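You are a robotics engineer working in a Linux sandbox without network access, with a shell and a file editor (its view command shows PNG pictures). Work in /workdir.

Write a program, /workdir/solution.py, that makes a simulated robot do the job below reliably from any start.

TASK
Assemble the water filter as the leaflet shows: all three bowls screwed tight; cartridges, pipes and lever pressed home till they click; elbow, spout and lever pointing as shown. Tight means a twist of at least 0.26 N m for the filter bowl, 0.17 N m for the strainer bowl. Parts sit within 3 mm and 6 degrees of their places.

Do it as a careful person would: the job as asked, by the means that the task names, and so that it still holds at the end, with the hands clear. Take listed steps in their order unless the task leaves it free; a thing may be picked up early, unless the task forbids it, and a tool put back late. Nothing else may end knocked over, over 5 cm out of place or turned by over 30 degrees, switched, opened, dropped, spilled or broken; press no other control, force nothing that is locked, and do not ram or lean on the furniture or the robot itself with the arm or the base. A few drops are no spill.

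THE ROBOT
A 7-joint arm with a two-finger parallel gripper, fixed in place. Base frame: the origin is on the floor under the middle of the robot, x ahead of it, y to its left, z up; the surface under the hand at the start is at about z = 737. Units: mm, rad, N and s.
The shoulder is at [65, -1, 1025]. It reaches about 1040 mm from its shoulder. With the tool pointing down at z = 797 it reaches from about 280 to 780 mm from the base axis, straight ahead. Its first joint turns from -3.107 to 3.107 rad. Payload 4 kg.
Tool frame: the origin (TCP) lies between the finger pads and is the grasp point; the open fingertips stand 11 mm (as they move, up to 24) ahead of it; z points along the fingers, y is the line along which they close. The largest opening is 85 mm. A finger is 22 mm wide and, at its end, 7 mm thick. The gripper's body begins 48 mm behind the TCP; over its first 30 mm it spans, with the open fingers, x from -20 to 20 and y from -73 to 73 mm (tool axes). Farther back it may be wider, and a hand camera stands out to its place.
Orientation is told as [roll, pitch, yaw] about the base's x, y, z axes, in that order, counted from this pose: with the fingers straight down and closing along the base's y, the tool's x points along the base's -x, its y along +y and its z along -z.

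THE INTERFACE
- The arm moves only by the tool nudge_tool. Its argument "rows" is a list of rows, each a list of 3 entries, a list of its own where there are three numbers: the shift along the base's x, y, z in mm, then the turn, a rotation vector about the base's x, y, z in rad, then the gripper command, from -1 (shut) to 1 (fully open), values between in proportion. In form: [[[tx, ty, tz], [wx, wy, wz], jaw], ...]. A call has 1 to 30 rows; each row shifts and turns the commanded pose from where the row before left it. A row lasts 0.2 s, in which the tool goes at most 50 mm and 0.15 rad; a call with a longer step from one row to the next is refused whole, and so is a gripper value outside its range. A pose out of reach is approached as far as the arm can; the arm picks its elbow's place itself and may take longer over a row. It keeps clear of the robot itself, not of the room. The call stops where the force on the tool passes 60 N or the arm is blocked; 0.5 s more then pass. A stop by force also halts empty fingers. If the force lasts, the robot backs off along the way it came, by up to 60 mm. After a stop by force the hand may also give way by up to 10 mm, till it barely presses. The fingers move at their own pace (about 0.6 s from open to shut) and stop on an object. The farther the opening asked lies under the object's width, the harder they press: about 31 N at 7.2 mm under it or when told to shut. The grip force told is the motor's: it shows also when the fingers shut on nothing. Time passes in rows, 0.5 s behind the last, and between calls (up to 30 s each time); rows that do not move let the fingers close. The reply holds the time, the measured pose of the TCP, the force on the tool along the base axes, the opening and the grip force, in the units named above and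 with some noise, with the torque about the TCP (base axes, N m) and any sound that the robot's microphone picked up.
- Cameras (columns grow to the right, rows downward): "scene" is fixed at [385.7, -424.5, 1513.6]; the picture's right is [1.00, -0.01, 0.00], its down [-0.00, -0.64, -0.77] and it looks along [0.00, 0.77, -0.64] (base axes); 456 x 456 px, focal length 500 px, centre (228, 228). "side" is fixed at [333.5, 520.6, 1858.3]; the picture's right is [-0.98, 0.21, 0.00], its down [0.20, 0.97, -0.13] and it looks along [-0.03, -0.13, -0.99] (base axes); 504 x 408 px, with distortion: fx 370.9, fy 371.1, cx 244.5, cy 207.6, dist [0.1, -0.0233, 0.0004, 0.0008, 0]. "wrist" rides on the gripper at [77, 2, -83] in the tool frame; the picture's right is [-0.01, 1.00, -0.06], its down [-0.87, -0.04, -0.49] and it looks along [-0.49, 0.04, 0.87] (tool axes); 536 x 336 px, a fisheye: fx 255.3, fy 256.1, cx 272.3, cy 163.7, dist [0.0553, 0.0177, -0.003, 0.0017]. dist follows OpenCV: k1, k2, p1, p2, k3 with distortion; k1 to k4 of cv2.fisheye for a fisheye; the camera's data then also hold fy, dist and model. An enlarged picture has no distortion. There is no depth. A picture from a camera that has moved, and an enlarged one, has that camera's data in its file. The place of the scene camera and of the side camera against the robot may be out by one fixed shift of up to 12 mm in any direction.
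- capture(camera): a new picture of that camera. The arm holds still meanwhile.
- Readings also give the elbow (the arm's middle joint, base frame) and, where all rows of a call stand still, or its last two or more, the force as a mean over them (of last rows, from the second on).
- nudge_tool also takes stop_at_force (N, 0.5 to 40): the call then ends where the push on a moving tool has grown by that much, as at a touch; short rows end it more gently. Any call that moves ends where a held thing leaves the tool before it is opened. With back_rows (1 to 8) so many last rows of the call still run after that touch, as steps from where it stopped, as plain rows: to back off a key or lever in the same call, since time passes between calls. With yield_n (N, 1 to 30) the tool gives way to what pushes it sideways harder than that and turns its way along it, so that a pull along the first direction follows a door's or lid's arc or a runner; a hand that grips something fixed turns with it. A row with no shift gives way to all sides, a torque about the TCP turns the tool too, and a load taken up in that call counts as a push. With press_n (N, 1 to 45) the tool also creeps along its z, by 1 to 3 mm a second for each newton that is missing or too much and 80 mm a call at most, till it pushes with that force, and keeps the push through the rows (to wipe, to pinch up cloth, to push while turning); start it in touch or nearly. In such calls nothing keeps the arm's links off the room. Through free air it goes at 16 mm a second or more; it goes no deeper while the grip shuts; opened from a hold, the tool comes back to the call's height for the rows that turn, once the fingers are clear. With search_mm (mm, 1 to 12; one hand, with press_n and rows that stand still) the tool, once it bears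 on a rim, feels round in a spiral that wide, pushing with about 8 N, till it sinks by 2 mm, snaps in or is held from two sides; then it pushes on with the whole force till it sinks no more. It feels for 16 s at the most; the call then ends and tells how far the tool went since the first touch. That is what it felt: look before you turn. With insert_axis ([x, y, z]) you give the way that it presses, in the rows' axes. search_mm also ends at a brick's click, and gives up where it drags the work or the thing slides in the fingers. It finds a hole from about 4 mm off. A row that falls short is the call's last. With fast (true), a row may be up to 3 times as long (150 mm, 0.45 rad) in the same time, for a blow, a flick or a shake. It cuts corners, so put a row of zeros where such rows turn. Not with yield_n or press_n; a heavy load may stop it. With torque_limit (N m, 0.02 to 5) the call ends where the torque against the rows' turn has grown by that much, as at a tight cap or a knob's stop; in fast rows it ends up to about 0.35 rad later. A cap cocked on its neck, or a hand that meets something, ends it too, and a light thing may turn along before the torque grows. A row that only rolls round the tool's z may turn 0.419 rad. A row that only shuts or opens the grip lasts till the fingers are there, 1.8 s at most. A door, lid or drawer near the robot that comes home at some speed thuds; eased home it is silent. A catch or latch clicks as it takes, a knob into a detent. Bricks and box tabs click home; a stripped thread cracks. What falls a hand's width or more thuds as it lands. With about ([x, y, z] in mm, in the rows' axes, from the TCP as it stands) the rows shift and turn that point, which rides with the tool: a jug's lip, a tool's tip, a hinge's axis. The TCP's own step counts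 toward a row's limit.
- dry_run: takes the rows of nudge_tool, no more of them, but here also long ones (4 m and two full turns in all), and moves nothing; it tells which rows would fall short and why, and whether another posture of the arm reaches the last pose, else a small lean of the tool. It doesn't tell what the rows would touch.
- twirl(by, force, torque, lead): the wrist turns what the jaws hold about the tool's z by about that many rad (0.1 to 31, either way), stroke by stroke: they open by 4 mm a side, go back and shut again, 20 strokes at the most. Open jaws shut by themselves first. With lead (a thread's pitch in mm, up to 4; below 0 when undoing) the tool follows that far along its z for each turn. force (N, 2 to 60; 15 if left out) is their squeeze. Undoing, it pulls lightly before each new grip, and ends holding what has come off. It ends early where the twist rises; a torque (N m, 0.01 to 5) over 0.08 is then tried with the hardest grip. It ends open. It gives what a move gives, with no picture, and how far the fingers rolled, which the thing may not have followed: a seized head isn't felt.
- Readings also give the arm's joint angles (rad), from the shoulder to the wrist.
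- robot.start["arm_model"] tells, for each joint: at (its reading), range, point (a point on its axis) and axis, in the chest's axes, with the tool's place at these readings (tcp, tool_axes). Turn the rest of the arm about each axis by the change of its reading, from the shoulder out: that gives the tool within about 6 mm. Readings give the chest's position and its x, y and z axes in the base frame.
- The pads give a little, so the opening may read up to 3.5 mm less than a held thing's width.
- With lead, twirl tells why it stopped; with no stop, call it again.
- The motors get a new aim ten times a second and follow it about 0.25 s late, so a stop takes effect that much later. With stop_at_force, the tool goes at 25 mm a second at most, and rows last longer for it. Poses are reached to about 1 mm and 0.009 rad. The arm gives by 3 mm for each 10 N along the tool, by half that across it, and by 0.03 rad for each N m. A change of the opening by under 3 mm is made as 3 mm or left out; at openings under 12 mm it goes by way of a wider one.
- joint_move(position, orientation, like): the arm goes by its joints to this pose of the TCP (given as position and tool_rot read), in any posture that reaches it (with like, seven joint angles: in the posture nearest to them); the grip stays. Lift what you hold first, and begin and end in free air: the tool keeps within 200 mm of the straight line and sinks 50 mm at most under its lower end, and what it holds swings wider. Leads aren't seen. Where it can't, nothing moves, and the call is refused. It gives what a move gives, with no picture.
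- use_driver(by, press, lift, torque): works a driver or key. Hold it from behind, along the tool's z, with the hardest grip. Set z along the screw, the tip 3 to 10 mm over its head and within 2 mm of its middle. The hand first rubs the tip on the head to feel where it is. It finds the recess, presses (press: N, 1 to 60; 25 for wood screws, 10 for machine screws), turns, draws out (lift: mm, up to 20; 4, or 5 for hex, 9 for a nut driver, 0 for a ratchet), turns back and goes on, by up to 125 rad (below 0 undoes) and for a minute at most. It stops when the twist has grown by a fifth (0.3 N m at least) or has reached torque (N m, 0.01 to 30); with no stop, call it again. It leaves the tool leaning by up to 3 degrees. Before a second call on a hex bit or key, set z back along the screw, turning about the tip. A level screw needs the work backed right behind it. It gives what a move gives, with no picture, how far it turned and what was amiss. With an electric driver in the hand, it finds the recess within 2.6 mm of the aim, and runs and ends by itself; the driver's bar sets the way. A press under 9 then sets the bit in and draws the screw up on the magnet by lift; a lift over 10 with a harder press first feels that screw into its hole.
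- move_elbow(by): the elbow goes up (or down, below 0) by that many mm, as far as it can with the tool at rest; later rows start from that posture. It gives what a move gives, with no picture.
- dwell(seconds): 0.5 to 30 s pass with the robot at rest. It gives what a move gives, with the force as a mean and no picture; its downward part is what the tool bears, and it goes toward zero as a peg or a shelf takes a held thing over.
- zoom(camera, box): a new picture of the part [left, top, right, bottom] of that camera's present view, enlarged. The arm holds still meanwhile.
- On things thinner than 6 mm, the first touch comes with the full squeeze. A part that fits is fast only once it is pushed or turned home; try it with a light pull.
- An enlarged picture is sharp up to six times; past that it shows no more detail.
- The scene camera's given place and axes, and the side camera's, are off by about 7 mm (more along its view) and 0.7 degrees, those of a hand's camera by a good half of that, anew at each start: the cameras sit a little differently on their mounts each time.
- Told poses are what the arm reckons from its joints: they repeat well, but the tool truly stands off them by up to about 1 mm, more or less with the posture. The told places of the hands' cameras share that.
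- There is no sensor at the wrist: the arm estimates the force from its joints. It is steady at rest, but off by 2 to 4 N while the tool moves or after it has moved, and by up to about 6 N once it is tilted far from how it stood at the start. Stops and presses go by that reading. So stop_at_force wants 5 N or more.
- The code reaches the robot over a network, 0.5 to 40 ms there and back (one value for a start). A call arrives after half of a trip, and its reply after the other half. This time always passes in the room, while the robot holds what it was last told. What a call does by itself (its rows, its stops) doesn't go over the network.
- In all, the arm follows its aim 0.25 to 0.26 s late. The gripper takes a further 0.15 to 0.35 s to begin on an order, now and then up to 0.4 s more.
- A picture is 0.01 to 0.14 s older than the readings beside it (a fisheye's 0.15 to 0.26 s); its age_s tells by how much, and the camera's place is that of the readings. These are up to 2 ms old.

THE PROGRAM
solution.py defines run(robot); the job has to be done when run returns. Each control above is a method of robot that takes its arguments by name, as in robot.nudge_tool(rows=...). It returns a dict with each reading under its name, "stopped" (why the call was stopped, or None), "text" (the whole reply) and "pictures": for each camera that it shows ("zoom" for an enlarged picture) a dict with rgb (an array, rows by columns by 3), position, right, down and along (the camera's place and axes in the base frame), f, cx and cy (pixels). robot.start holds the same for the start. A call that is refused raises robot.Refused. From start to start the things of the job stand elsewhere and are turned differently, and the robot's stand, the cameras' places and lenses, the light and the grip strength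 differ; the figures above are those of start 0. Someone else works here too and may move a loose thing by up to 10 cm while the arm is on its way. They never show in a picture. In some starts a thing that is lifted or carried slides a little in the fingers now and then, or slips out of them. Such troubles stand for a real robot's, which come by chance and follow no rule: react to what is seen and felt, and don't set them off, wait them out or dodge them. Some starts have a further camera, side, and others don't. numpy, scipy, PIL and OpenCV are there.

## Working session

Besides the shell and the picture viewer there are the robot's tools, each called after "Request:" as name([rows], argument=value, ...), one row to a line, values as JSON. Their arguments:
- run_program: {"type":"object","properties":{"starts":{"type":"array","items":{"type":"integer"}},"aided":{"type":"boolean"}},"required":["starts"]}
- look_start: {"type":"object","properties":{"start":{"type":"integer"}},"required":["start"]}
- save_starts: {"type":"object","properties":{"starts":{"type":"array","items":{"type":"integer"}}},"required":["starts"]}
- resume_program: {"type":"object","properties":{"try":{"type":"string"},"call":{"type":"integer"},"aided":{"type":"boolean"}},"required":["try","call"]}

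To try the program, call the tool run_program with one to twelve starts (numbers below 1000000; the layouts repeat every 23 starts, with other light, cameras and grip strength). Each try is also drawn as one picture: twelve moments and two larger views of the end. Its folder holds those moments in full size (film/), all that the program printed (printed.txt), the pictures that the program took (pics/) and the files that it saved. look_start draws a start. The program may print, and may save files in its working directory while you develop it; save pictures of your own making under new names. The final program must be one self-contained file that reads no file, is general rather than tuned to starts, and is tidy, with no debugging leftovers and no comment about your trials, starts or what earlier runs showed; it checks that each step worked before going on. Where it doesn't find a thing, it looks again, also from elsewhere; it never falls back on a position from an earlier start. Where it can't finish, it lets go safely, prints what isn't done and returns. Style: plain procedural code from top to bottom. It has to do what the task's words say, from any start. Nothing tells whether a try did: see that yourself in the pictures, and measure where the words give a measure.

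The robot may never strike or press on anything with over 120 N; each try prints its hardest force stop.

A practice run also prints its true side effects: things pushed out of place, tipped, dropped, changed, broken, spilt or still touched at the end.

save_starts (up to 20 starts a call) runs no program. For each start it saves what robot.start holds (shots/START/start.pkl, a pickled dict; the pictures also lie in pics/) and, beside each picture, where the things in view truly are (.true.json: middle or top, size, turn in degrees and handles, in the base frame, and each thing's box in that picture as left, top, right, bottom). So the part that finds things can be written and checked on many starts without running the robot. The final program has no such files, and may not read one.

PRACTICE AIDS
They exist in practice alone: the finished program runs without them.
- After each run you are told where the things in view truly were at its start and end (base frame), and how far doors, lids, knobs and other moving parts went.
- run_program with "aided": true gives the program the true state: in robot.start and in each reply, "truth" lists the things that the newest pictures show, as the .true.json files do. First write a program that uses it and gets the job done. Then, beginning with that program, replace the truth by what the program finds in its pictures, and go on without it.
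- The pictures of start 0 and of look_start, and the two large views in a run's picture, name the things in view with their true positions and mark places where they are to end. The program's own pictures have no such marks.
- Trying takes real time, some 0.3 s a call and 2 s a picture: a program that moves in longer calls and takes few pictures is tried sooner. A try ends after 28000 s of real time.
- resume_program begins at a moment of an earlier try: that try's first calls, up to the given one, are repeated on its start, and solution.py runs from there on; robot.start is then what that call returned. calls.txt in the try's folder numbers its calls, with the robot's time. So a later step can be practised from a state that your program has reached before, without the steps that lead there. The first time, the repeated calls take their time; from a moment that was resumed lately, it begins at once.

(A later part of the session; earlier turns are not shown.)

```bash
cd /workdir && ls -d runs/037* && for d in runs/037*; do if [ -d "$d" ]; then echo "== $d: $(tail -n 2 $d/printed.txt 2>/dev/null | tr '\n' ' ')"; fi; done; ls $(ls -d runs/037*/ | head -1); md5sum solution.py; find runs/037* -name '*.py' | xargs -r md5sum
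```

```text
runs/037_start104
runs/037_start105
runs/037_start106
runs/037_start107
runs/037_start108
runs/037_start109
runs/037_start110
runs/037_start111
runs/037_start112
runs/037_start113
runs/037_start114
runs/037_start115
== runs/037_start104: The water filter is assembled. 
== runs/037_start105: The water filter is assembled. 
== runs/037_start106: The water filter is assembled. 
== runs/037_start107: The water filter is assembled. 
== runs/037_start108: The water filter is assembled. 
== runs/037_start109: The water filter is assembled. 
== runs/037_start110: The water filter is assembled. 
== runs/037_start111: The water filter is assembled. 
== runs/037_start112: The water filter is assembled. 
== runs/037_start113: The water filter is assembled. 
== runs/037_start114: The water filter is assembled. 
== runs/037_start115: The water filter is assembled. 
calls.txt
film
film.png
pics
printed.txt
solution.py
bd9ea4f59fa497e370299ca0afe0c678  solution.py
bd9ea4f59fa497e370299ca0afe0c678  runs/037_start104/solution.py
bd9ea4f59fa497e370299ca0afe0c678  runs/037_start105/solution.py
bd9ea4f59fa497e370299ca0afe0c678  runs/037_start106/solution.py
bd9ea4f59fa497e370299ca0afe0c678  runs/037_start107/solution.py
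bd9ea4f59fa497e370299ca0afe0c678  runs/037_start108/solution.py
bd9ea4f59fa497e370299ca0afe0c678  runs/037_start109/solution.py
bd9ea4f59fa497e370299ca0afe0c678  runs/037_start110/solution.py
bd9ea4f59fa497e370299ca0afe0c678  runs/037_start111/solution.py
bd9ea4f59fa497e370299ca0afe0c678  runs/037_start112/solution.py
bd9ea4f59fa497e370299ca0afe0c678  runs/037_start113/solution.py
bd9ea4f59fa497e370299ca0afe0c678  runs/037_start114/solution.py
bd9ea4f59fa497e370299ca0afe0c678  runs/037_start115/solution.py
```

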